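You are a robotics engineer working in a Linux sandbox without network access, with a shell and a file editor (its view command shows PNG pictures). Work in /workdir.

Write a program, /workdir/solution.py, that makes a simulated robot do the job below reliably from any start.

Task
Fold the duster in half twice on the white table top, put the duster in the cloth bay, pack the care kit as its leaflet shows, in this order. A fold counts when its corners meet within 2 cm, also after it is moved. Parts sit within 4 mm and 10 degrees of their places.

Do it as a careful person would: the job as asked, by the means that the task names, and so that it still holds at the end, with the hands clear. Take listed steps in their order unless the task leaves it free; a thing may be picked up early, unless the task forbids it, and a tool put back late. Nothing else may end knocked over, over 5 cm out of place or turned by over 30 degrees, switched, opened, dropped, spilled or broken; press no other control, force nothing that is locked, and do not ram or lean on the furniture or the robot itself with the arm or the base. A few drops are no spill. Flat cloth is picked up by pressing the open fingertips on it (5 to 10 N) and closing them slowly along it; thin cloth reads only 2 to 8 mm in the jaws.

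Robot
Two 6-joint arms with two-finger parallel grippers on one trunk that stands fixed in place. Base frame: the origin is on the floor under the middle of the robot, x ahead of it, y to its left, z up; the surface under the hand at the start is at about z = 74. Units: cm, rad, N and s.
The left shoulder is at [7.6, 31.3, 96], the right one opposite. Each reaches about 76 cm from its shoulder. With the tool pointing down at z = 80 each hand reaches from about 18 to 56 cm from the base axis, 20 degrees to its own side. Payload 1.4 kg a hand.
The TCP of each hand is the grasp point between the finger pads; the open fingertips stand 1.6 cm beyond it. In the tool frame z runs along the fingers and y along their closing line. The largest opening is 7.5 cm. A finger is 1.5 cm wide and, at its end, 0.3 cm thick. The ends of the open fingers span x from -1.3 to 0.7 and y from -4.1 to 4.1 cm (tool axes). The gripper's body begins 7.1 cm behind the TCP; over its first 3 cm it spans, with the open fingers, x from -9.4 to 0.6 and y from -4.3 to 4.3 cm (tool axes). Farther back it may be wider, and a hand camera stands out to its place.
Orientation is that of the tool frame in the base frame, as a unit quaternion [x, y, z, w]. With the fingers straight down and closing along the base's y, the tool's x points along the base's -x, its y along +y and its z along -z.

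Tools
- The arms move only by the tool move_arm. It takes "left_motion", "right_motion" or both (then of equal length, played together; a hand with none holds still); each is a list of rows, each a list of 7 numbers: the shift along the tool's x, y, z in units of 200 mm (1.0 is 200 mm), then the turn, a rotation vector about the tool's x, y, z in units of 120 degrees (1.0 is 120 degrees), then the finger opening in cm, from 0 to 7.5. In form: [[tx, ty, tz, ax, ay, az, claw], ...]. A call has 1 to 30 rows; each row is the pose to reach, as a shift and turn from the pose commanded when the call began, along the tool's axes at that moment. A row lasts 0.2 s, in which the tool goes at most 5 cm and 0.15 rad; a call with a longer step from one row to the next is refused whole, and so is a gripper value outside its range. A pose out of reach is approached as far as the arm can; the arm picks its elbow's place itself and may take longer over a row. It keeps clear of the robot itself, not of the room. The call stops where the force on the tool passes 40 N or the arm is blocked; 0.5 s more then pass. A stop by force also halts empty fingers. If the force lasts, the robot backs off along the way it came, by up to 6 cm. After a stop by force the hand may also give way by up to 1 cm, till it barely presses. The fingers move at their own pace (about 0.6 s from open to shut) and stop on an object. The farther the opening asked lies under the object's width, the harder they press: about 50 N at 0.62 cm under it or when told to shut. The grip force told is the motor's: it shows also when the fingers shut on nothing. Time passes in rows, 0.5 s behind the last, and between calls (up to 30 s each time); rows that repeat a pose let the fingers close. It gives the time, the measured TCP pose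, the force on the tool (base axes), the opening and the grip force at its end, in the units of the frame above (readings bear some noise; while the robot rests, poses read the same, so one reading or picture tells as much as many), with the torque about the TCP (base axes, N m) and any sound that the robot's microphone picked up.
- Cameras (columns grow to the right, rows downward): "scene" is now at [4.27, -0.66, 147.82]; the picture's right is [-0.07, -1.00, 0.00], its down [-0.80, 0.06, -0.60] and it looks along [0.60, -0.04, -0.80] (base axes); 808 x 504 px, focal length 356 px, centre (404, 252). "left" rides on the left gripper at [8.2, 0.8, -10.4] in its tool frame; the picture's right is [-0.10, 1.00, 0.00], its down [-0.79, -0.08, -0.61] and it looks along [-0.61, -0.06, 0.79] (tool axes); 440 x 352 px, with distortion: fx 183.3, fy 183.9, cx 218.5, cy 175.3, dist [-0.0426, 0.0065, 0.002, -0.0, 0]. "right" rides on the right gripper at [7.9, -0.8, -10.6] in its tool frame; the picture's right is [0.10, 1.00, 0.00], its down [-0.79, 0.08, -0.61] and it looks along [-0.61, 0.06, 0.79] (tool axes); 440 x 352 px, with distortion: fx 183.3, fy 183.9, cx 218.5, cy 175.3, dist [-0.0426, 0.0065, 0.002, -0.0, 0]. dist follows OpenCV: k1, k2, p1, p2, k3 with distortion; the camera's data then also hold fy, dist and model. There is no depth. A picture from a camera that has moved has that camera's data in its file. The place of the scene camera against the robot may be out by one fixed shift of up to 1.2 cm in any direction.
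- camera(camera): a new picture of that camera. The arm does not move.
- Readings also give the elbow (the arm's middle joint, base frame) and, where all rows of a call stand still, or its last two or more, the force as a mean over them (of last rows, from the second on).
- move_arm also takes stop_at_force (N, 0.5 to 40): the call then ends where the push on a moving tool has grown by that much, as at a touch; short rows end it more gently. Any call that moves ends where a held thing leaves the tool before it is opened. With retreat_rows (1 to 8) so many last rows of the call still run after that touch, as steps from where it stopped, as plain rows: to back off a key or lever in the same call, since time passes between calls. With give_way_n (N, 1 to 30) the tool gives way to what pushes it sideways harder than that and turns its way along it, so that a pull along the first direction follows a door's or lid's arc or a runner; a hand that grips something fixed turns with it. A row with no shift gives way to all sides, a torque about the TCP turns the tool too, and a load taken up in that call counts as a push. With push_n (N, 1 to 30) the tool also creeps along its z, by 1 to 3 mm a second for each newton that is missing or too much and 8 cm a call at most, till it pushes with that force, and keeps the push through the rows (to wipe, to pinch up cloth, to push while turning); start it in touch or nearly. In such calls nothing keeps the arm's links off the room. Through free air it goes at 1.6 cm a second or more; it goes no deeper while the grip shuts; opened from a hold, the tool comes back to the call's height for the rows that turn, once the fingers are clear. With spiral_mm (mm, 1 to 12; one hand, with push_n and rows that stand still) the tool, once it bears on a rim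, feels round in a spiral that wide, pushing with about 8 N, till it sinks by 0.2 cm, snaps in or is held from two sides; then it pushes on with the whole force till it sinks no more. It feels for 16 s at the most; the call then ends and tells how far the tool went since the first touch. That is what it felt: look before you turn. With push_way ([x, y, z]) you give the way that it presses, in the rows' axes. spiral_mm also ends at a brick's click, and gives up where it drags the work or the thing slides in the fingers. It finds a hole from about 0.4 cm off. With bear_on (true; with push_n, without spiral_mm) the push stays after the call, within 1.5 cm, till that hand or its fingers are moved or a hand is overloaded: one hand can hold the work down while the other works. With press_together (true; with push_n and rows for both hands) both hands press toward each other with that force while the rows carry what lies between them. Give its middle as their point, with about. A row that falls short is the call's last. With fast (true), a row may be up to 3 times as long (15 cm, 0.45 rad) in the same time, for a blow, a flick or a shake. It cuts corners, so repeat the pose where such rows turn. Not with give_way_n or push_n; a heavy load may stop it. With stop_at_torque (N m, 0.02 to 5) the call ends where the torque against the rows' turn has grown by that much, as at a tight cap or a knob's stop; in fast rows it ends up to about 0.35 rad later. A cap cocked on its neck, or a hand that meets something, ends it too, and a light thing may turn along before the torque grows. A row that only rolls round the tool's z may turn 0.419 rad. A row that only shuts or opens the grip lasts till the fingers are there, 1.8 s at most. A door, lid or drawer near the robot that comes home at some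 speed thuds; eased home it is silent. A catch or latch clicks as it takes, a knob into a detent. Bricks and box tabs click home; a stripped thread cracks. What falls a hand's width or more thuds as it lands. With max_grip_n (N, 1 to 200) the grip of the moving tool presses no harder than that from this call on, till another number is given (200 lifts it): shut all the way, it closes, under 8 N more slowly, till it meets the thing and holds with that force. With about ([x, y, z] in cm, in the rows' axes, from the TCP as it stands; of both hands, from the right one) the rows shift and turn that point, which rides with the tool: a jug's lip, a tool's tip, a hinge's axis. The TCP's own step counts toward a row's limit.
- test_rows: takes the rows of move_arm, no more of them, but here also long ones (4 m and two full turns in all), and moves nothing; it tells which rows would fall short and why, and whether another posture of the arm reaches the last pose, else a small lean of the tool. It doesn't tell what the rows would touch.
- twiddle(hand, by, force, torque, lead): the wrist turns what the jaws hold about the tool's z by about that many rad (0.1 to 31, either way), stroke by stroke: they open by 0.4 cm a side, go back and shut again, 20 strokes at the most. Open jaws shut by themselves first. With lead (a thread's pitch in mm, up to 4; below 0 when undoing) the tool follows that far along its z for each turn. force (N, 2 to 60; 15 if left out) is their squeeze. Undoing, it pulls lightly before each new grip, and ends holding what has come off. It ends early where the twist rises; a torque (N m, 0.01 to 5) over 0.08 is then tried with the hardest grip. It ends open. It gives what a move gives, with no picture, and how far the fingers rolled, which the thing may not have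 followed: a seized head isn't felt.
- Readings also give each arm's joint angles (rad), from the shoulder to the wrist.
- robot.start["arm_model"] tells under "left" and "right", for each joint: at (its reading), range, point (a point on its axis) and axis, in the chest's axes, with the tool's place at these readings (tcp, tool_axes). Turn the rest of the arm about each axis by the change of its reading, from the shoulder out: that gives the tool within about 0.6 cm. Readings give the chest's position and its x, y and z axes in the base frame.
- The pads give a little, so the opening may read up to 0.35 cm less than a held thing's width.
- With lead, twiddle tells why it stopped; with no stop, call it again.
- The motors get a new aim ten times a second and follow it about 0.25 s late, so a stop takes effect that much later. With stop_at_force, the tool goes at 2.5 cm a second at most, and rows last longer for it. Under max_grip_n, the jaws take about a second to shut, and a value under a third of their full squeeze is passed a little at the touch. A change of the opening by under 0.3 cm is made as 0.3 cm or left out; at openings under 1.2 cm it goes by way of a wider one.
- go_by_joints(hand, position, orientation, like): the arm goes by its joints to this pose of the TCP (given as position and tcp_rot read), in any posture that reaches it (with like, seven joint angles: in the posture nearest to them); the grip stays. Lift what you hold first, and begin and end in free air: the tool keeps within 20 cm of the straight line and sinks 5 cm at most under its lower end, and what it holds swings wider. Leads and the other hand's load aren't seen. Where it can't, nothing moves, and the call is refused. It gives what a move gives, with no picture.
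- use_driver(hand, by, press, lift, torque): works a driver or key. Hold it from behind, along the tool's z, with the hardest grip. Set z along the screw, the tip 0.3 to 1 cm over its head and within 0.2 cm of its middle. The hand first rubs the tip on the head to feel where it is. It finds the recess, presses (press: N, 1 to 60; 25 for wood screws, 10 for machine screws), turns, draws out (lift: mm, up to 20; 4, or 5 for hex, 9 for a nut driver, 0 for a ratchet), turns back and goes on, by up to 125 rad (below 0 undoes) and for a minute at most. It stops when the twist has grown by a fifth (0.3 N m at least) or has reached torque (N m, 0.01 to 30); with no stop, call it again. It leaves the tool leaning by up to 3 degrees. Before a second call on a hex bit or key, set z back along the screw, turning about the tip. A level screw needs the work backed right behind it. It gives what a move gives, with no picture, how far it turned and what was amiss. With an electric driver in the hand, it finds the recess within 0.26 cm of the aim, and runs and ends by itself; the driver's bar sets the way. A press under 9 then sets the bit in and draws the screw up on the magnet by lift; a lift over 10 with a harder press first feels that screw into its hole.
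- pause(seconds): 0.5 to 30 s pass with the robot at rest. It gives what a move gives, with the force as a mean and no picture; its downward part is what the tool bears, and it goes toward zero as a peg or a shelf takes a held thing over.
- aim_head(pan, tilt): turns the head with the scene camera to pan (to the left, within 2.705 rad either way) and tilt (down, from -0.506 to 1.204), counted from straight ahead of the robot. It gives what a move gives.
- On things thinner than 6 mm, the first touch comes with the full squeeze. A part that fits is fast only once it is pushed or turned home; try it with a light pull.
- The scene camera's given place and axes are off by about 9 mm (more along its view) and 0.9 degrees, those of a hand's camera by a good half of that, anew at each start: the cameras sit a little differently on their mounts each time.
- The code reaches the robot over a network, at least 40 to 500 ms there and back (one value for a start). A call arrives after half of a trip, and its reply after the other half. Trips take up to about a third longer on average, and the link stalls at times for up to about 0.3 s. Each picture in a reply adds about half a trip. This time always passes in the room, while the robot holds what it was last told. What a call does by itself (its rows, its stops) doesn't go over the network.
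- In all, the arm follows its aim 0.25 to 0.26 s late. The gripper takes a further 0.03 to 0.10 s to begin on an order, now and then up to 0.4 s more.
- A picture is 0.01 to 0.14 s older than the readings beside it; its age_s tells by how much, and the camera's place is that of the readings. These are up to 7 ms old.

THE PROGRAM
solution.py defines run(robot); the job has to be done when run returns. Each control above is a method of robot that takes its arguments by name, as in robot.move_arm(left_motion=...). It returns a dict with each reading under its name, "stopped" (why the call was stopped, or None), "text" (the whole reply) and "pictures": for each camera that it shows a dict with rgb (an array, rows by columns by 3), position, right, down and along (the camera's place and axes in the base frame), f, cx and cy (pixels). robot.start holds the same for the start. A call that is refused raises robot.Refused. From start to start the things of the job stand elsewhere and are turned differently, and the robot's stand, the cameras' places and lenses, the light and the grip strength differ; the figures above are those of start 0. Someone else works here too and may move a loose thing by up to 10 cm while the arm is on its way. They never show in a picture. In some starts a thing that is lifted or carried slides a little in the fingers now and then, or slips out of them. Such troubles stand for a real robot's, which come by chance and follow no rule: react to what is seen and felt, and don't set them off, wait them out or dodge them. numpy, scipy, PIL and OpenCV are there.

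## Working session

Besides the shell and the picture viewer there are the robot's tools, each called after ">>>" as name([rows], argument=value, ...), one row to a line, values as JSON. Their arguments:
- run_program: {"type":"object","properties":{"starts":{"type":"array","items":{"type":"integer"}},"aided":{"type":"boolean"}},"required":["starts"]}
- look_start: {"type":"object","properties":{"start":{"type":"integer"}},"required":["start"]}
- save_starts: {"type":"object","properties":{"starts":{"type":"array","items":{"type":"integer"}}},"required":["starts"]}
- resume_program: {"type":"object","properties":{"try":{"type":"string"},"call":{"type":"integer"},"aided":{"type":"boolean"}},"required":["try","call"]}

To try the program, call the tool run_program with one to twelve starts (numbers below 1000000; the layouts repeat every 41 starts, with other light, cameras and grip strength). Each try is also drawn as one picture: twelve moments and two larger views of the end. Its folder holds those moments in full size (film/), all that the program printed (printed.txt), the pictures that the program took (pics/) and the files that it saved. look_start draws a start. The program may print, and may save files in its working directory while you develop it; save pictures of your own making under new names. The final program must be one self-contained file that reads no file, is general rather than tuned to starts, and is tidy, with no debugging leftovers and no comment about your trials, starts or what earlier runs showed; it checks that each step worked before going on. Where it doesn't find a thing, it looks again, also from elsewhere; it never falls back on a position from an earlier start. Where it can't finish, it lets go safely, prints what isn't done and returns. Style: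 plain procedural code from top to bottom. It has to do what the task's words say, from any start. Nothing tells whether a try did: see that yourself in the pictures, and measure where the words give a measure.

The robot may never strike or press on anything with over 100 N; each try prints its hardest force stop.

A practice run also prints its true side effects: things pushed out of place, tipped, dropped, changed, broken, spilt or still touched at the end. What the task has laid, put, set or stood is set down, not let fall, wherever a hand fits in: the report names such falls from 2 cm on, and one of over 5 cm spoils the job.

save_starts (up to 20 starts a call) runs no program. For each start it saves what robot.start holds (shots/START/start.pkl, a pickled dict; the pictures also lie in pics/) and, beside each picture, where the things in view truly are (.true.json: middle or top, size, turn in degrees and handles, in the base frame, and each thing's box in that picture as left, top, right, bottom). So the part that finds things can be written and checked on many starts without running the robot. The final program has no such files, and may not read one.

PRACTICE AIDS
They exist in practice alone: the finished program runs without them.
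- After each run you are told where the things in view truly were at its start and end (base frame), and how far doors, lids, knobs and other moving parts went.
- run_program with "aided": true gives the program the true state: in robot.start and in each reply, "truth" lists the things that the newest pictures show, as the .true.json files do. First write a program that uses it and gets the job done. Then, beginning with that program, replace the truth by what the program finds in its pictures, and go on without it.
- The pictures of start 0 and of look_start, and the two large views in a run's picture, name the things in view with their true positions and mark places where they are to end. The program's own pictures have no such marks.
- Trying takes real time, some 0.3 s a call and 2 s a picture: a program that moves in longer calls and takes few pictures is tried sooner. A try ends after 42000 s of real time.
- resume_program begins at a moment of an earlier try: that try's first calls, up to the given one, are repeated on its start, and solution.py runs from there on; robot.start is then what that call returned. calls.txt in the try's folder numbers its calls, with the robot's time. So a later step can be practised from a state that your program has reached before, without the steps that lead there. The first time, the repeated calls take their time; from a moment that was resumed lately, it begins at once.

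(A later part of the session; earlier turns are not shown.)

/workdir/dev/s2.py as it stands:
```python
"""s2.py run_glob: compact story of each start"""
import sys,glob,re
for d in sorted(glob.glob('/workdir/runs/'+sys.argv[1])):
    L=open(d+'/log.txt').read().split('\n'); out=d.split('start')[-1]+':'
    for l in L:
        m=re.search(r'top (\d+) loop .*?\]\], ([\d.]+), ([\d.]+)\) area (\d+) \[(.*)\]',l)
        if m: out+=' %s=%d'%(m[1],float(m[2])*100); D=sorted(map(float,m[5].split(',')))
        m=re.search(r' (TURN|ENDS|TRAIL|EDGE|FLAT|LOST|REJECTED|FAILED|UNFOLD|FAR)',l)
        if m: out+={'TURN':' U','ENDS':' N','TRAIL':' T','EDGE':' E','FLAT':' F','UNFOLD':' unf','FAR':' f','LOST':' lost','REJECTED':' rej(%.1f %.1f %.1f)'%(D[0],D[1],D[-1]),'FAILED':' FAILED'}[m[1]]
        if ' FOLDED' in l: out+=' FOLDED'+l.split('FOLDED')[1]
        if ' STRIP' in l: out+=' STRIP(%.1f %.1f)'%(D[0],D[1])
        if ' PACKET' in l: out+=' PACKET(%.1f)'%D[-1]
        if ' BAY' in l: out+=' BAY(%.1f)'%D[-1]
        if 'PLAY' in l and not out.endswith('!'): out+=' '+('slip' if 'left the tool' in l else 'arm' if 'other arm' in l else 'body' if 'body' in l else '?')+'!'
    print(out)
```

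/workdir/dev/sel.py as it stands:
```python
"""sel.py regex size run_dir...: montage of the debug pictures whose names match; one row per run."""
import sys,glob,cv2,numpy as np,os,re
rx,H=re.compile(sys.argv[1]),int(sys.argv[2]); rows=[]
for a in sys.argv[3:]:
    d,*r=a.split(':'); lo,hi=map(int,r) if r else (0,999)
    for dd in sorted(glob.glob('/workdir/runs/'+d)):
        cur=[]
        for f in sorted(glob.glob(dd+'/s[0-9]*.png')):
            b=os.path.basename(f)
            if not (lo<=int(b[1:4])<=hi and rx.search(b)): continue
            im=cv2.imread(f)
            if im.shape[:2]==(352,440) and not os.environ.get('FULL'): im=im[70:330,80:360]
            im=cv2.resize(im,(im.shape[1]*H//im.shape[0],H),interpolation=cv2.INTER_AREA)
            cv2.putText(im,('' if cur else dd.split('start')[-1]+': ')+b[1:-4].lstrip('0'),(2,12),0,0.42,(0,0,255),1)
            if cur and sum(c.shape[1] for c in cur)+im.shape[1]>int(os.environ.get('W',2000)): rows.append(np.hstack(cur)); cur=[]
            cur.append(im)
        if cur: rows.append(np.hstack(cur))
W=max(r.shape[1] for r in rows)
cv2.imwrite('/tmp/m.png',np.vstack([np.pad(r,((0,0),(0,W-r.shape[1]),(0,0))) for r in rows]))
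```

```bash
cd /workdir/dev; cat c_see.py | sed -n 1,304p
```

```text
# ---------------------------------------------------------------- shapes

# Colours against the table's white: log red/green, log green/blue and log brightness, then their tolerances.
COLOURS = {"red": (0.95, 0.05, -0.9, 0.25, 0.12, 0.6), "green": (-0.52, 0.45, -0.9, 0.2, 0.18, 0.6),
           "amber": (0.46, 0.52, -1.0, 0.11, 0.14, 0.5), "cork": (0.245, 0.375, -0.45, 0.06, 0.08, 0.5),
           "brown": (0.29, 0.19, -1.15, 0.09, 0.08, 0.4), "black": (0.0, -0.03, -1.35, 0.07, 0.08, 0.35),
           "yellow": (0.19, 0.87, -0.5, 0.08, 0.2, 0.6), "cream": (0.07, 0.15, -0.5, 0.07, 0.09, 0.5),
           "white": (0.0, 0.025, -0.15, 0.06, 0.06, 0.55), "foam": (-0.15, 0.08, -1.2, 0.1, 0.1, 0.45),
           "card": (0.3, 0.35, -0.6, 0.1, 0.12, 0.6)}

# Along a finger: z, the x of its back and its thickness, in tool axes.
FINGER = [(1.6, -0.9, 0.25), (0.0, -2.0, 0.45), (-1.0, -2.6, 0.65), (-2.0, -3.3, 1.1), (-3.0, -4.0, 1.55),
          (-4.0, -4.7, 1.95), (-5.0, -5.5, 2.3), (-6.0, -6.3, 2.7), (-7.0, -7.0, 3.0)]


def shape_of(size, is_round, edges, skin):
    """edges: (point, direction, normal, other normal, is a crease); skin: (point, normal, colour)."""
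    return {"size": np.array(size), "round": is_round, "edges": [np.array(column) for column in zip(*edges)],
            "skin": [np.array(column) for column in zip(*skin)]}


def box_shape(size, colour):
    half, axes, edges, skin = np.array(size) / 2, np.eye(3), [], []
    for i, j, k in ((0, 1, 2), (1, 2, 0), (2, 0, 1)):
        count = max(3, round(size[i] * 1.2))
        for a in (1, -1):
            for b in (1, -1):
                edges += [(half * (a * axes[j] + b * axes[k] + t * axes[i]), axes[i], a * axes[j], b * axes[k], True)
                          for t in np.linspace(-1, 1, 2 * count + 1)[1::2] * 0.9]
                skin += [(half * (a * axes[i] + 0.45 * b * axes[j] + t * axes[k]), a * axes[i], colour)
                         for t in (-0.5, 0.5)]
    return shape_of(size, False, edges, skin)


def round_shape(sections):
    """A body of revolution from (lower z, its radius, upper z, its radius, colour), bottom first."""
    height, width, edges, skin = sections[-1][2], 2 * max(section[1] for section in sections), [], []
    for n in range(24):
        out, before, after = (at(heading((n + d) * math.pi / 12), 0) for d in (0, -0.5, 0.5))
        for k, (z0, r0, z1, r1, colour) in enumerate(sections):
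            low, high = out * r0 + UP * (z0 - height / 2), out * r1 + UP * (z1 - height / 2)
            slope = UP * (r0 - r1) / (z1 - z0)
            count = max(2, round((z1 - z0) * 1.2))
            edges += [(low + (high - low) * t, unit(high - low), before + slope, after + slope, False)
                      for t in np.linspace(0, 1, 2 * count + 1)[1::2]]
            if k == 0 or colour != sections[k - 1][4]:
                edges.append((low, np.cross(UP, out), out, -UP if k == 0 else out, True))
            if n % 3 == 0:
                skin.append(((low + high) / 2, unit(out + slope), colour))
        edges.append((high, np.cross(UP, out), out, UP, True))
        if n % 4 == 0:
            skin.append((high - out * r1 / 2, UP, colour))
    return shape_of((width, width, height), True, edges, skin)


# The kit's parts in the leaflet's order, with the frame at their middle and z along their upright axis.
PARTS = {"pot": round_shape([(0, 1.6, 3.9, 1.6, "white"), (4.0, 1.47, 5.8, 1.47, "red")]),
         "tin": round_shape([(0, 2.87, 4.6, 2.9, "green")]),
         "bottle": round_shape([(0, 2.17, 2.0, 2.17, "amber"), (2.0, 2.18, 7.3, 2.18, "cream"),
                                (7.3, 2.25, 9.6, 1.05, "amber"), (9.65, 1.22, 11.2, 1.22, "black")]),
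         "cork": box_shape((5.7, 2.7, 7.5), "cork"),
         **{colour: box_shape((1.9, 1.9, 6.0), colour) for colour in ("black", "brown", "yellow", "white")}}
STICKS = ("black", "brown", "yellow", "white")

# The caddy, with its frame on the table under its middle and x towards the cloth bay.
FOAM_Z, RIM_Z, FLOOR_Z = 3.05, 3.4, 0.4
CADDY_HALF, BAY_X, BAY_HALF = np.array([17.35, 11.0]), 6.35, 10.6
ROUND_POCKETS = {"bottle": (-8.7, 6.8, 2.3), "tin": (-8.7, 0.0, 3.0), "pot": (-8.7, -6.8, 1.7)}
FRONT_ROW_X, STICK_POCKETS_Y, LABEL_X = -14.93, (9.15, 5.45, -5.45, -9.15), -16.69


def level_edges(x, y, half_x, half_y, z, spacing, sides=(0, 1, 2, 3)):
    """Edge points round a level rectangle; its sides are counted from the far one to the left."""
    edges = []
    for side in sides:
        out = at(heading(side * math.pi / 2), 0)
        along = np.cross(UP, out)
        count = max(2, round(2 * (half_x if side % 2 else half_y) / spacing))
        edges += [([x, y, z] + (out + t * along) * [half_x, half_y, 0], along, UP, UP, True)
                  for t in np.linspace(-1, 1, 2 * count + 1)[1::2] * 0.92]
    return edges


def caddy_shape():
    edges, skin = level_edges(FRONT_ROW_X, 0, 1.41, 2.96, FOAM_Z, 0.7), []
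    for x, y, radius in ROUND_POCKETS.values():
        for out in (at(heading(n * math.pi / 12), 0) for n in range(24)):
            edges.append(([x, y, FOAM_Z] + out * radius, np.cross(UP, out), UP, UP, True))
    for y in STICK_POCKETS_Y:
        edges += level_edges(FRONT_ROW_X, y, 1.01, 1.01, FOAM_Z, 0.65)
        edges += level_edges(LABEL_X, y, 0.55, 1.33, FOAM_Z, 0.65, (0, 1, 3))
    edges += level_edges(BAY_X, 0, 11.0, 11.0, RIM_Z, 1.3, (0, 1, 3))
    edges += level_edges(BAY_X, 0, BAY_HALF, BAY_HALF, RIM_Z, 1.3)
    edges += level_edges(-11.0, 0, 6.35, 11.0, FOAM_Z, 1.1, (1, 2, 3))
    for y in np.linspace(-10, 10, 7):
        skin += [([x, y, FOAM_Z], UP, "foam") for x in (-5.2, -12.3, -13.2)]
        skin += [([x, y, RIM_Z], UP, "card") for x in (-3.5, 6.0, 16.0)]
    return shape_of((34.7, 22.0, RIM_Z), False, edges, skin)


CADDY = caddy_shape()
TABLE_HALF = np.array([35.0, 60.2])
TABLE = shape_of((*2 * TABLE_HALF, 0), False, level_edges(0, 0, *TABLE_HALF, 0, 2.0, (0, 1, 3)),
                 [([x, y, 0], UP, "white") for x in (-15, 10, 31) for y in (-56, 25, 56)])


def finger_points(opening, side):
    return np.array([[x, side * (opening / 2 + y), z] for z, back, thick in FINGER
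                     for x in np.linspace(0.7, back, 4) for y in (0, thick)])


# ---------------------------------------------------------------- seeing things

def studied(cam):
    """Adds to a picture what the searches need: what the robot itself hides, its colours and its edges."""
    rgb = cam["rgb"]
    pixels = np.dstack(np.meshgrid(np.arange(1.5, rgb.shape[1], 4), np.arange(1.5, rgb.shape[0], 4)))
    on_plate = np.zeros(pixels.shape[:2], bool)
    for level in PLATE[2] + np.array([0.2, -4.0, -8.0]):
        x, y, _ = np.moveaxis(on_plane(cam, pixels, level), -1, 0)
        on_plate |= (x < PLATE[0] + 1.2) & (np.abs(y) < PLATE[1]) & (cam["pose"][0][2] > level)
    hidden = cv2.resize(np.uint8(on_plate), rgb.shape[1::-1])
    if cam["name"] in SIDE:
        mounted = dict(cam, pose=S["fix"][cam["name"]]["mount"])
        below = int(project(mounted, [0.7, 0, -5.5])[1])
        hidden[below:] |= S["own gripper"][cam["name"]][below:]
        for side in (1, -1):
            cv2.fillPoly(hidden, [cv2.convexHull(np.int32(project(mounted, finger_points(cam["gap"], side)) + 0.5))], 1)
        hidden = cv2.dilate(hidden, np.ones((7, 7), np.uint8))
    table = np.stack(np.meshgrid(np.arange(20.0, 75, 1.5), np.arange(-65.0, 45, 1.5), TABLE_Z), -1).reshape(-1, 3)
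    seen = sample(rgb * (1 - hidden[..., None]), project(cam, table), 0).astype(float)
    seen = seen[(seen.min(1) > 0.68 * seen.max(1)) & (seen.min(1) > 0.6 * np.percentile(seen.min(1), 99))]
    logs = np.log((rgb + 6.0) / ((np.median(seen, 0) if len(seen) > 8 else np.full(3, 165.0)) + 6)).astype(np.float32)
    root = np.sqrt(rgb.astype(np.float32) + 4)
    soft = cv2.GaussianBlur(root, (0, 0), 0.9)
    across, down = cv2.Sobel(soft, -1, 1, 0, scale=1 / 8), cv2.Sobel(soft, -1, 0, 1, scale=1 / 8)
    return dict(cam, free=1 - hidden, root=root, likeness={},
                tones=np.dstack([logs[..., 0] - logs[..., 1], logs[..., 1] - logs[..., 2], logs.mean(2)]),
                slopes=np.dstack([(across ** 2).sum(2), (across * down).sum(2), (down ** 2).sum(2)]))


def look(name):
    return studied(picture(name))


def likeness(view, colour):
    """For each pixel, from 0 to 1, how well it has this colour."""
    if colour not in view["likeness"]:
        centre, tolerance = np.float32(COLOURS[colour]).reshape(2, 3)
        view["likeness"][colour] = np.exp(-0.5 * (((view["tones"] - centre) / tolerance) ** 2).sum(2))
    return view["likeness"][colour]


def edges_seen(shape, view, places, R):
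    """For the shape at each of the places: its edge points, their pixels and normals, and which of them show."""
    points, directions, normals, others, crease = shape["edges"]
    points = places[:, None] + points @ R.T
    to_camera = view["pose"][0] - points
    first, second = ((to_camera * (n @ R.T)).sum(-1) > 0 for n in (normals, others))
    pixels = project(view, points)
    along = unit(project(view, points + 0.05 * directions @ R.T) - pixels)
    shows = ((first != second) | (first & crease)) & (sample(view["free"], pixels, 0) > 0)
    return points, pixels, along[..., ::-1] * [-1, 1], shows


def support(shape, views, places, R, shaded=False):
    """For each of the places, from 0 to 1, how well the pictures show the shape's edges and colours there.
    In the shade of a hand, colours count for little."""
    sums = np.zeros((4, len(places)))
    for view in views:
        _, pixels, normals, shows = edges_seen(shape, view, places, R)
        slopes, nx, ny = sample(view["slopes"], pixels), normals[..., 0], normals[..., 1]
        square = slopes[..., 0] * nx * nx + 2 * slopes[..., 1] * nx * ny + slopes[..., 2] * ny * ny
        total = slopes[..., 0] + slopes[..., 2]
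        sums[:2] += [(shows * (square / (total + 0.015)) ** 3).sum(1), shows.sum(1)]
        points, normals, colours = shape["skin"]
        points = places[:, None] + points @ R.T
        pixels = project(view, points)
        shows = ((unit(view["pose"][0] - points) * (normals @ R.T)).sum(-1) > 0.2) & (sample(view["free"], pixels, 0) > 0)
        for colour in set(colours):
            some = colours == colour
            sums[2] += (sample(likeness(view, colour), pixels[:, some]) * shows[:, some]).sum(1)
        sums[3] += shows.sum(1)
    return sums[0] / (sums[1] + 5) * np.minimum(1, 0.75 * shaded + sums[2] / (sums[3] + 1) / 0.5)


def nearest_edges(view, pixels, normals, reach):
    """Looks along each normal for the picture's edge; gives its pixel and whether there is one."""
    steps = np.arange(-reach - 1, reach + 1.01, 0.5)
    lines = pixels[:, None] + steps[:, None] * normals[:, None]
    profile = sum(sample(view["root"], lines + k * normals[:, None, ::-1] * [1, -1]) for k in (-1, 0, 1)) / 3
    slope, steps = np.linalg.norm(profile[:, 2:] - profile[:, :-2], axis=2), steps[1:-1]
    peaks = (slope[:, 1:-1] >= slope[:, 2:]) & (slope[:, 1:-1] >= slope[:, :-2])
    best = np.argmax(peaks * np.sqrt(slope[:, 1:-1]) * np.exp(-0.5 * (steps[1:-1] / reach) ** 2), 1) + 1
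    before, top, after = (slope[np.arange(len(best)), best + k] for k in (-1, 0, 1))
    offset = steps[best] + 0.25 * np.clip((before - after) / np.minimum(before - 2 * top + after, -1e-6), -1, 1)
    return pixels + offset[:, None] * normals, (top > 0.15) & peaks.any(1)


def fit_pose(shape, views, pose, spread, reaches=(5, 3, 2, 1.5)):
    """Shifts and turns the pose, by about spread (x, y, z and three turns), till the shape's edges fit."""
    change = np.zeros(6)
    for reach in reaches:
        p, R = nudged(pose, change)
        targets = []
        for view in views:
            _, pixels, normals, shows = (a[0] for a in edges_seen(shape, view, p[None], R))
            if shows.sum() > 5:
                found, good = nearest_edges(view, pixels[shows], normals[shows], reach)
                targets.append((view, shape["edges"][0][shows][good], found[good], normals[shows][good]))

        def errors(x):
            place, axes = nudged(pose, x)
            return np.concatenate([((project(view, place + points @ axes.T) - found) * normals).sum(1)
                                   for view, points, found, normals in targets])

        if targets:
            change = robust_fit(errors, change, np.maximum(spread, 1e-5), (reach / 3,))
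    return nudged(pose, change)


def grid(low, high, step):
    return np.stack(np.meshgrid(*(np.arange(a, b + 1e-6, step) for a, b in zip(low, high))), -1).reshape(-1, 2)


def best_pose(shape, views, spots, z, turns, shaded=False):
    """Tries the shape at these spots in each of the turns and polishes the best. Gives its support and pose."""
    places = np.column_stack([spots, np.full(len(spots), z)])
    scores = np.array([support(shape, views, places, R, shaded) for R in turns])
    best = (0.0, None)
    for index in np.argsort(-scores, axis=None)[:4]:
        turn, place = divmod(index, len(spots))
        upright = shape["round"] and turns[turn][2, 2] > 0.5
        p, R = fit_pose(shape, views, (places[place], turns[turn]), [1, 1, 0, 0, 0, 0 if upright else 0.3], (3, 2, 1.5))
        best = max(best, (float(support(shape, views, p[None], R, shaded)[0]), (p, R)), key=lambda pair: pair[0])
    return best


def upper_part(shape, low):
    """The shape without what lies below low in its own frame."""
    return dict(shape, **{key: [column[shape[key][0][:, 2] > low] for column in shape[key]] for key in ("edges", "skin")})


def stances(name, fallen):
    """The ways in which a part can rest on the table: the height of its middle, and its axes at all headings."""
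    shape = PARTS[name]
    if not fallen:
        period = math.pi if name == "cork" else math.pi / 2
        yaws = [0.0] if shape["round"] else np.arange(0, period, math.pi / 10)
        return [(shape["size"][2] / 2, [rot([0, 0, yaw]) for yaw in yaws])]
    yaws = np.arange(0, 2 * math.pi if shape["round"] else math.pi, math.pi / 12)
    return [(shape["size"][down] / 2, [rot([0, 0, yaw]) @ rot(math.pi / 2 * np.eye(3)[1 - down]) for yaw in yaws])
            for down in ((0, 1) if name == "cork" else (0,))]


def colour_votes(colour, views, spots, heights):
    """How much the pictures show this colour, and not a wide patch of it, at these levels over each spot."""
    votes, seen = np.zeros(len(spots)), np.ones(len(spots))
    for view in views:
        like = likeness(view, colour)
        if colour == "white":
            light = view["tones"][..., 2]
            around = cv2.medianBlur(np.uint8(np.clip(128 + 100 * light, 0, 255)), 31) / np.float32(100) - 1.28
            like = like * cv2.GaussianBlur(np.minimum(np.abs(light - around), 0.15), (0, 0), 2)
        like = like - 0.8 * cv2.blur(like, (41, 41))
        for height in heights:
            pixels = project(view, np.column_stack([spots, np.full(len(spots), height)]))
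            free = sample(view["free"], pixels, 0)
            votes += free * sample(like, pixels)
            seen += free
    return votes / seen


def find_part(name, views, spots, level, fallen):
    """The best pose of the part resting on this level at one of the spots, with its support."""
    best, colour = (0.0, None), {"pot": "red", "tin": "green", "bottle": "amber"}.get(name, name)
    for half, turns in stances(name, fallen):
        heights = {"pot": [4.6, 5.6], "bottle": [6.3, 7.3]}.get(name, [0.4 * half, half, 1.9 * half])
        votes = colour_votes(colour, views, spots, level + np.array([half] if fallen else heights))
        if fallen and name in ("pot", "bottle"):
            votes = np.max([colour_votes(colour, views, spots + (2.0 if name == "pot" else 2.8) * heading(angle),
                                         [level + half]) for angle in np.arange(8) * math.pi / 4], 0)
        elif name == "bottle":
            votes = np.minimum(votes, colour_votes("black", views, spots, [level + 10.2, level + 11.2])) + 0.1 * votes
        tried = spots[np.argsort(-votes)[:(400 if name in ("white", "bottle") else 120) * (3 if fallen else 1)]]
        best = max(best, best_pose(PARTS[name], views, tried, level + half, turns), key=lambda pair: pair[0])
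    return best


def find_caddy(views):
    """The caddy's pose and its support; its dark foam and its card bay tell where to try it."""
    spots = grid((18, -75), (80, 20), 1.5)
    points, _, colours = CADDY["skin"]
    best = (-1.0, None, None)
    for yaw in np.arange(-0.6, 0.61, 0.1):
        places = np.column_stack([spots, np.full(len(spots), TABLE_Z)])[:, None] + points @ rot([0, 0, yaw]).T
        votes = sum(sample(likeness(view, colour), project(view, places[:, colours == colour]), 0).sum(1)
                    for view in views for colour in set(colours))
        best = max(best, (votes.max(), spots[votes.argmax()], yaw), key=lambda entry: entry[0])
    _, spot, yaw = best
    return best_pose(CADDY, views, grid(spot - 2.4, spot + 2.4, 0.4), TABLE_Z,
                     [rot([0, 0, yaw + turn]) for turn in np.arange(-0.12, 0.121, 0.03)])
```

```bash
cd /workdir/dev; W=1500 python3 sel.py 'down|released|one|two|packet|bay|got' 250 080_start26:25:38 080_start11:25:60 080_start24:36:60; python3 s2.py '080*'
```

```text
0: 10=23 T slip! 13=39 N 15=33 T slip! 18=37 T 21=43 U arm! 24=78 E ?! 28=95 E f f f FOLDED (-0.6 -0.6 1.6) (-2.9 1.9 1.1) 46=51 49=52 STRIP(1.4 3.6) 61=27 PACKET(18.3) 67=27 BAY(4.7)
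10: slip! T T T slip! U U arm! lost T T slip! N T slip!
11: 12=22 T 15=51 U 18=73 E 22=89 E f FOLDED (-0.7 0.6 1.1) (-0.6 1.0 1.7) 36=51 39=51 STRIP(1.4 2.0) 51=27 PACKET(2.3) 57=26 BAY(2.1) 60=26 T slip! 63=30 T 66=41 N 68=69 U
18: slip! 8=24 T 11=44 U 14=54 N 16=98 E f FOLDED (4.1 0.2 1.4) (-4.8 -0.1 1.1) 30=46 rej(4.3 4.9 29.1) unf slip! 33=39 T 36=39 T 39=42 T 42=41 U 45=47 U slip! 48=67 N
21: 16=22 T 19=43 U slip! 22=71 E f FOLDED (-1.2 0.1 0.9) (0.1 1.0 1.5) 36=50 39=51 rej(1.7 1.8 29.0) U lost 42=51 U arm! lost 44=51 U arm! lost arm! 46=51 T 49=30 T 52=30 T 55=34 T
22: 12=22 T 15=23 T 18=50 U 21=51 N 23=40 T 26=61 U 29=72 E 33=85 U 36=59 N 38=80 U arm! lost 40=80 N 42=69 U 46=73 N
24: 12=20 T 15=36 T slip! 18=43 N 20=35 T 23=50 U 26=78 E 30=95 E f FOLDED (-0.7 -1.2 0.6) (0.3 0.6 0.1) 44=51 47=51 STRIP(0.7 1.5) 59=27 PACKET(3.1) 65=27 BAY(3.4) 68=27 T 71=42 U body!
25: 14=21 T 17=34 T 20=40 U 23=46 U 26=56 E 30=79 N 32=80 U body! 35=57 U slip! 38=60 E f f f FOLDED (-0.9 -3.2 1.1) (0.5 0.9 0.7) 56=49 rej(1.2 3.5 28.7) unf 59=70 N
26: 10=25 T 13=52 E 17=68 E 21=86 E f FOLDED (-0.2 -1.3 1.1) (0.0 0.3 1.5) 35=50 38=50 rej(1.4 1.6 29.7) U arm! lost 41=50 U arm! lost arm! 44=50 U arm! lost 47=50 U arm! lost arm! 50=50 T lost 53=30 T slip! 56=37 U 59=45 U 62=77 U 65=63 N slip! 67=79 U
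3: 10=23 T 13=41 U arm! lost 15=41 U arm! lost 17=41 T 20=32 T 23=25 T 26=28 T slip! 29=26 T 32=42 U 35=74 E 39=75 N
5: 6=21 T slip! 9=44 U 12=61 U arm! 15=54 U slip! 18=60 U slip! 22=71 E 26=97 E f FOLDED (-2.0 -0.6 1.6) (-1.8 0.5 2.0) 40=50 43=50 STRIP(2.0 2.7) lost 46=50 STRIP(2.0 2.7) 58=28 PACKET(3.2) 64=26 BAY(2.8) 67=26 T 70=28 T slip!
8: 12=25 T 15=44 N 17=53 U slip! 20=79 U 23=76 E 27=87 E 31=87 E f f FOLDED (-4.7 -0.6 0.3) (-4.0 0.3 3.3) 47=47 rej(4.7 5.1 27.9) unf slip! 50=36 T slip! 53=35 T slip! 56=40 N 58=80 U arm! lost 60=80 U arm! lost
```

View /tmp/m.png

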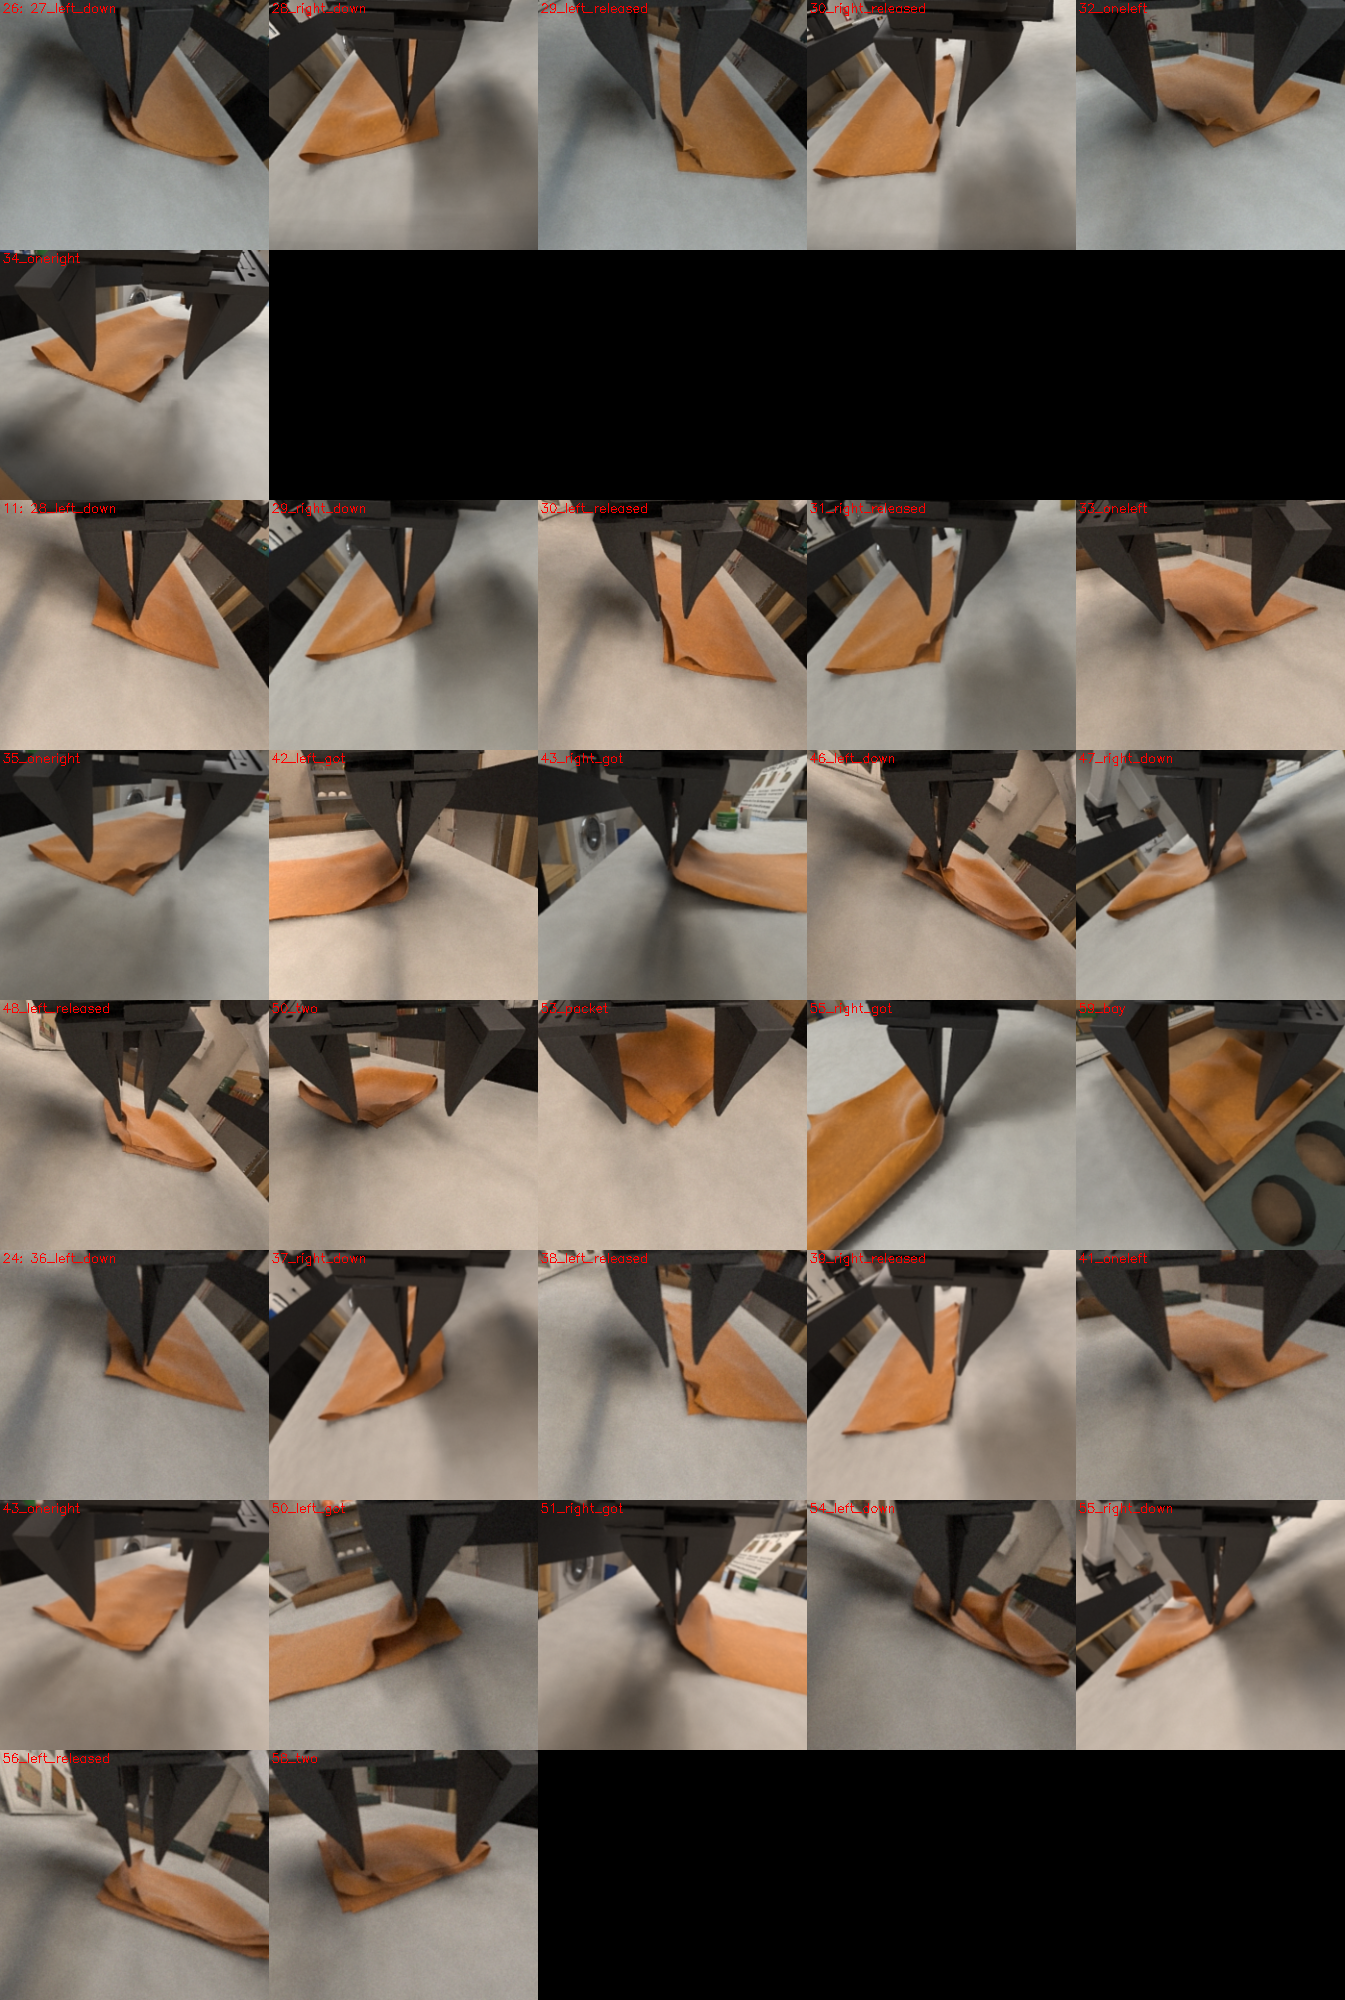

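```bash
cd /workdir/runs; grep -n -A14 'TURN' 080_start26/log.txt | sed -n 1,45p | cut -c1-230; echo; grep -n -A8 'TURN' 080_start3/log.txt | sed -n 1,22p | cut -c1-230; echo;  grep -n -B6 -A3 'other arm' 080_start22/log.txt 080_start8/log.txt | cut -c1-230 | head -50
```

```text
140: 415.7 TURN left -1
141- 423.0 corner left 0.81 [28.82 10.35] [-0.4  0.3] -0.06 (2, array([ 0.2, -0.1])) 
142- 425.1    PLAY None ['left hand out of reach, approached as far as the arm can: row 2 (row 2: the arm would meet the other arm; short by 0.9 cm and 0.087 rad)', 'right hand out of reach, approached as far as the arm can: row 2
143- 425.1 LOST 5.2 5.17 ['spread_more', 'by_corner', 'turn_out', 'take_up', 'pinch']
144- 437.1 top 41 loop ([[58.7, 8.6, 75.5], [59.0, 8.5, 74.1], [29.4, 10.4, 74.1], [30.7, 10.1, 74.9]], 0.5, 76.0) area 420 [1.4, 29.7, 1.6, 28.0, 29.4, 28.4]
145- 437.1 top 42 turn ([[58.7, 8.6, 75.5], [59.0, 8.5, 74.1], [29.4, 10.4, 74.1], [30.7, 10.1, 74.9]], 0.5, 76.0) area 420 [1.4, 29.7, 1.6, 28.0, 29.4, 28.4]
146: 437.1 TURN left 1
147- 443.9 corner left 0.80 [27.7 -2.2] [-0.6 -0.7] 0.00 (3, array([ 2.8, 13.2])) 
148- 447.3    PLAY None ['left hand out of reach, approached as far as the arm can: row 4 (row 4: the arm would meet the other arm; short by 0.6 cm and 0.157 rad)']
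149- 447.3 LOST 5.2 5.17 ['spread_more', 'by_corner', 'turn_out', 'take_up', 'pinch']
150- 448.7    PLAY None ['left hand out of reach, approached as far as the arm can: row 1 (row 1: the arm would meet the other arm; short by 1.9 cm and 0.0 rad)']
151- 449.8    PLAY None ['left hand out of reach, approached as far as the arm can: row 1 (row 1: the arm would meet the other arm; short by 3.7 cm and 0.0 rad)']
152- 450.8    PLAY None ['left hand out of reach, approached as far as the arm can: row 1 (row 1: the arm would meet the other arm; short by 3.2 cm and 0.0 rad)']
153- 459.4 top 44 loop ([[58.7, 8.6, 75.5], [59.0, 8.5, 74.1], [29.4, 10.4, 74.1], [30.7, 10.1, 74.9]], 0.5, 76.0) area 420 [1.4, 29.7, 1.6, 28.0, 29.4, 28.4]
154- 459.4 top 45 turn ([[58.7, 8.6, 75.5], [59.0, 8.5, 74.1], [29.4, 10.4, 74.1], [30.7, 10.1, 74.9]], 0.5, 76.0) area 420 [1.4, 29.7, 1.6, 28.0, 29.4, 28.4]
155: 459.4 TURN left -1
156- 466.5 corner left 0.81 [28.8  10.32] [-0.4  0.3] -0.06 (2, array([ 0.2, -0. ])) 
157- 468.5    PLAY None ['left hand out of reach, approached as far as the arm can: row 2 (row 2: the arm would meet the other arm; short by 0.6 cm and 0.052 rad)', 'right hand out of reach, approached as far as the arm can: row 2
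158- 468.5 LOST 5.2 5.17 ['spread_more', 'by_corner', 'turn_out', 'take_up', 'pinch']
159- 480.5 top 47 loop ([[58.7, 8.6, 75.5], [59.0, 8.5, 74.1], [29.4, 10.4, 74.1], [30.7, 10.1, 74.9]], 0.5, 76.0) area 420 [1.4, 29.7, 1.6, 28.0, 29.4, 28.4]
160- 480.5 top 48 turn ([[58.7, 8.6, 75.5], [59.0, 8.5, 74.1], [29.4, 10.4, 74.1], [30.7, 10.1, 74.9]], 0.5, 76.0) area 420 [1.4, 29.7, 1.6, 28.0, 29.4, 28.4]
161: 480.5 TURN left 1
162- 487.2 corner left 0.80 [27.69 -2.17] [-0.5 -0.8] 0.00 (3, array([ 2.7, 13.3])) 
163- 490.6    PLAY None ['left hand out of reach, approached as far as the arm can: row 4 (row 4: the arm would meet the other arm; short by 0.8 cm and 0.157 rad)', 'right hand out of reach, approached as far as the arm can: row 4
164- 490.6 LOST 5.2 5.17 ['spread_more', 'by_corner', 'turn_out', 'take_up', 'pinch']
165- 491.5    PLAY None ['left hand out of reach, approached as far as the arm can: row 1 (row 1: the arm would meet the other arm; short by 1.4 cm and 0.0 rad)']
166- 492.6    PLAY None ['left hand out of reach, approached as far as the arm can: row 1 (row 1: the arm would meet the other arm; short by 3.5 cm and 0.0 rad)']
167- 493.6    PLAY None ['left hand out of reach, approached as far as the arm can: row 1 (row 1: the arm would meet the other arm; short by 3.4 cm and 0.0 rad)']
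168- 502.2 top 50 loop ([[58.7, 8.6, 75.5], [59.0, 8.5, 74.1], [29.4, 10.4, 74.1], [30.7, 10.1, 74.9]], 0.5, 76.0) area 420 [1.4, 29.7, 1.6, 28.0, 29.4, 28.4]
169- 502.2 top 51 trail ([[58.7, 8.6, 75.5], [59.0, 8.5, 74.1], [29.4, 10.4, 74.1], [30.7, 10.1, 74.9]], 0.5, 76.0) area 420 [1.4, 29.7, 1.6, 28.0, 29.4, 28.4]
170- 502.2 TRAIL
171- 517.1    bear left -0.76 3.9 [-0.31  0.23]
172- 518.4    bear left 0.35 4.6 [-0.06  0.06]
173- 523.4    pinch left [53.55  3.05] down [-0.06  0.06 -0.33] got [ 0.39 -0.22 -0.38] gap 0.16 (0, array([5.2, 5.1]))
174- 534.0 top 52 tail ([[35.0, 19.6, 75.7], [39.6, 5.5, 74.0], [34.5, 0.9, 74.5], [31.6, 5.5, 74.1]], 0.28, 79.6) area 241 [14.9, 6.9, 5.5, 14.6, 18.7, 8.0]
175- 542.1 LOST 0.16 5.17 ['spread_more', 'by_point', 'take_up']
--
194: 642.3 TURN left -1
195- 650.0 corner left 0.80 [58.   14.76] [-0.7 -0.5] 0.00 (1, array([-11.2,  -4. ])) 
196- 655.4    bear left -1.00 4.6 [-0.39  0.29]
197- 655.4    bear right -0.44 3.1 [0.26 0.22]
198- 656.7    bear left -0.77 5.0 [-0.39  0.26]
199- 656.7    bear right -0.53 5.2 [0.26 0.19]
200- 658.0    bear left -0.93 5.1 [-0.38  0.27]
201- 658.0    bear right -0.68 6.1 [0.35 0.09]

61: 233.5 TURN left 1
62- 239.7    PLAY None ['left hand out of reach, approached as far as the arm can: row 23 (row 23: the arm would meet the other arm; short by 0.5 cm and 0.0 rad)']
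63- 240.8    PLAY None ['left hand out of reach, approached as far as the arm can: row 2 (row 2: the arm would meet the other arm; short by 1.3 cm and 0.0 rad)']
64- 241.6    PLAY None ['left hand out of reach, approached as far as the arm can: row 1 (row 1: the arm would meet the other arm; short by 2.8 cm and 0.052 rad)']
65- 258.3    PLAY None ['left hand out of reach, approached as far as the arm can: row 23 (row 23: the arm would meet the other arm; short by 1.9 cm and 0.017 rad)']
66- 258.3 LOST 5.18 5.22 ['spread_more', 'by_corner', 'turn_out', 'take_up', 'approach']
67- 269.9 top 15 loop ([[34.9, -8.9, 74.5], [56.5, -18.0, 74.2], [42.1, 1.8, 75.6], [44.8, 3.7, 76.0]], 0.41, 77.5) area 354 [23.4, 24.5, 3.3, 16.1, 12.9, 24.7]
68- 269.9 top 16 turn ([[34.9, -8.9, 74.5], [56.5, -18.0, 74.2], [42.1, 1.8, 75.6], [44.8, 3.7, 76.0]], 0.41, 77.5) area 354 [23.4, 24.5, 3.3, 16.1, 12.9, 24.7]
69: 269.9 TURN left 1
70- 276.3    PLAY None ['right hand out of reach, approached as far as the arm can: row 24 (row 24: the arm would meet the other arm; short by 2.4 cm and 0.0 rad)']
71- 277.2    PLAY None ['left hand out of reach, approached as far as the arm can: row 1 (row 1: the arm would meet the other arm; short by 0.4 cm and 0.0 rad)']
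72- 278.1    PLAY None ['left hand out of reach, approached as far as the arm can: row 1 (row 1: the arm would meet the other arm; short by 3.3 cm and 0.035 rad)']
73- 294.9    PLAY None ['left hand out of reach, approached as far as the arm can: row 23 (row 23: the arm would meet the other arm; short by 2.1 cm and 0.017 rad)']
74- 294.9 LOST 5.18 5.22 ['spread_more', 'by_corner', 'turn_out', 'take_up', 'approach']
75- 306.8 top 17 loop ([[34.9, -8.9, 74.5], [56.5, -18.0, 74.2], [42.1, 1.8, 75.6], [44.8, 3.7, 76.0]], 0.41, 77.5) area 353 [23.4, 24.5, 3.3, 16.1, 12.9, 24.7]
76- 306.8 top 18 trail ([[34.9, -8.9, 74.5], [56.5, -18.0, 74.2], [42.1, 1.8, 75.6], [44.8, 3.7, 76.0]], 0.41, 77.5) area 353 [23.4, 24.5, 3.3, 16.1, 12.9, 24.7]
77- 306.8 TRAIL
--
150: 705.9 TURN left 1
151- 712.3 corner left 0.75 [31.54 -8.58] [ 0.6 -0.2] 0.03 (2, array([0.5, 0.9])) BLUNT
152- 717.2    bear left 1.00 4.3 [-0.24  0.24]
153- 717.2    bear right -0.50 7.4 [-0.32 -0.02]

080_start22/log.txt-195- 683.0    pinch left [45.31  7.39] down [ 0.1   0.1  -0.47] got [ 1.15 -0.51 -0.43] gap 0.16 (3, array([1.3, 2.2]))
080_start22/log.txt-196- 683.0    pinch right [ 31.59 -11.58] down [-0.21 -0.12 -0.19] got [ 0.47 -0.33 -0.16] gap 0.26 (2, array([-3. , -0.4]))
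080_start22/log.txt-197- 688.2 taut at 24.0 0.16 0.26 ([[49.1, -5.3, 74.4], [45.3, -14.6, 74.1], [27.8, -12.8, 74.6], [45.4, 9.6, 74.6]], 0.59, 78.6)
080_start22/log.txt-198- 706.1 top 38 loop ([[28.5, 8.4, 74.8], [33.8, -14.8, 76.7], [53.7, -17.8, 75.2], [51.7, 9.1, 75.7]], 0.8, 76.7) area 666 [23.9, 20.2, 27.0, 23.2, 36.4, 29.9]
080_start22/log.txt-199- 706.1 top 39 turn ([[28.5, 8.4, 74.8], [33.8, -14.8, 76.7], [53.7, -17.8, 75.2], [51.7, 9.1, 75.7]], 0.8, 76.7) area 666 [23.9, 20.2, 27.0, 23.2, 36.4, 29.9]
080_start22/log.txt-200- 706.1 TURN right -1
080_start22/log.txt:201: 712.9    PLAY None ['left hand out of reach, approached as far as the arm can: row 20 (row 20: the arm would meet the other arm; short by 0.7 cm and 0.0 rad)']
080_start22/log.txt:202: 714.3    PLAY None ['left hand out of reach, approached as far as the arm can: row 1 (row 1: the arm would meet the other arm; short by 1.1 cm and 0.0 rad)', 'right hand out of reach, approached as far as 
080_start22/log.txt:203: 715.3    PLAY None ['right hand out of reach, approached as far as the arm can: row 1 (row 1: the arm would meet the other arm; short by 1.7 cm and 0.0 rad)']
080_start22/log.txt:204: 732.3    PLAY None ['right hand out of reach, approached as far as the arm can: row 18 (row 18: the arm would meet the other arm; short by 1.2 cm and 0.0 rad)']
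080_start22/log.txt-205- 732.3 LOST 5.18 5.15 ['spread_more', 'by_corner', 'turn_out', 'take_up', 'approach']
080_start22/log.txt-206- 743.8 top 40 loop ([[28.5, 8.4, 74.8], [33.8, -14.8, 76.7], [53.7, -17.8, 75.2], [51.7, 9.1, 75.7]], 0.8, 76.7) area 666 [23.9, 20.2, 27.0, 23.2, 36.4, 29.9]
080_start22/log.txt-207- 743.8 top 41 ends ([[28.5, 8.4, 74.8], [33.8, -14.8, 76.7], [53.7, -17.8, 75.2], [51.7, 9.1, 75.7]], 0.8, 76.7) area 666 [23.9, 20.2, 27.0, 23.2, 36.4, 29.9]
--
080_start8/log.txt-262- 786.5    pinch left [40.56  6.43] down [-0.15  0.13 -0.16] got [ 0.53  0.35 -0.11] gap 0.2 (0, array([-2.2,  0.2]))
080_start8/log.txt-263- 786.5    pinch right [ 51.6  -11.63] down [-0.02 -0.1  -0.38] got [ 1.29  0.49 -0.32] gap 0.18 (1, array([ 1. , -2.4]))
080_start8/log.txt-264- 792.7 taut at 24.3 0.2 0.18 ([[38.0, 7.3, 74.7], [52.7, -14.4, 74.4], [35.7, -0.4, 74.1], [55.1, 11.8, 74.1]], 0.4, 78.4)
080_start8/log.txt-265- 810.1 top 58 loop ([[55.7, 11.5, 74.4], [53.2, -16.6, 75.5], [31.5, -14.6, 74.1], [37.4, 11.6, 74.1]], 0.8, 76.5) area 658 [28.2, 21.8, 26.9, 18.3, 35.6, 32.4]
080_start8/log.txt-266- 810.1 top 59 turn ([[55.7, 11.5, 74.4], [53.2, -16.6, 75.5], [31.5, -14.6, 74.1], [37.4, 11.6, 74.1]], 0.8, 76.5) area 658 [28.2, 21.8, 26.9, 18.3, 35.6, 32.4]
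080_start8/log.txt-267- 810.1 TURN left 1
080_start8/log.txt:268: 815.2    PLAY None ['right hand out of reach, approached as far as the arm can: row 20 (row 20: the arm would meet the other arm; short by 0.8 cm and 0.0 rad)']
080_start8/log.txt:269: 815.9    PLAY None ['left hand out of reach, approached as far as the arm can: row 1 (row 1: the arm would meet the other arm; short by 3.1 cm and 0.0 rad)', 'right hand out of reach, approached as far as t
080_start8/log.txt:270: 833.7    PLAY None ['left hand out of reach, approached as far as the arm can: row 19 (row 19: the arm would meet the other arm; short by 2.9 cm and 0.017 rad)']
080_start8/log.txt-271- 833.7 LOST 5.17 5.24 ['spread_more', 'by_corner', 'turn_out', 'take_up', 'approach']
080_start8/log.txt-272- 844.2 top 60 loop ([[55.7, 11.5, 74.4], [53.2, -16.6, 75.5], [31.5, -14.6, 74.1], [37.4, 11.6, 74.1]], 0.8, 76.5) area 658 [28.2, 21.8, 26.9, 18.3, 35.6, 32.4]
080_start8/log.txt-273- 844.2 top 61 turn ([[55.7, 11.5, 74.4], [53.2, -16.6, 75.5], [31.5, -14.6, 74.1], [37.4, 11.6, 74.1]], 0.8, 76.5) area 658 [28.2, 21.8, 26.9, 18.3, 35.6, 32.4]
080_start8/log.txt-274- 844.2 TURN left 1
080_start8/log.txt:275: 849.2    PLAY None ['right hand out of reach, approached as far as the arm can: row 20 (row 20: the arm would meet the other arm; short by 0.9 cm and 0.017 rad)']
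080_start8/log.txt:276: 850.0    PLAY None ['left hand out of reach, approached as far as the arm can: row 1 (row 1: the arm would meet the other arm; short by 2.0 cm and 0.0 rad)']
080_start8/log.txt:277: 851.0    PLAY None ['left hand out of reach, approached as far as the arm can: row 2 (row 2: the arm would meet the other arm; short by 1.4 cm and 0.017 rad)']
080_start8/log.txt:278: 866.3    PLAY None ['left hand out of reach, approached as far as the arm can: row 19 (row 19: the arm would meet the other arm; short by 3.5 cm and 0.017 rad)']
080_start8/log.txt-279- 866.3 LOST 5.17 5.24 ['spread_more', 'by_corner', 'turn_out', 'take_up', 'approach']
```

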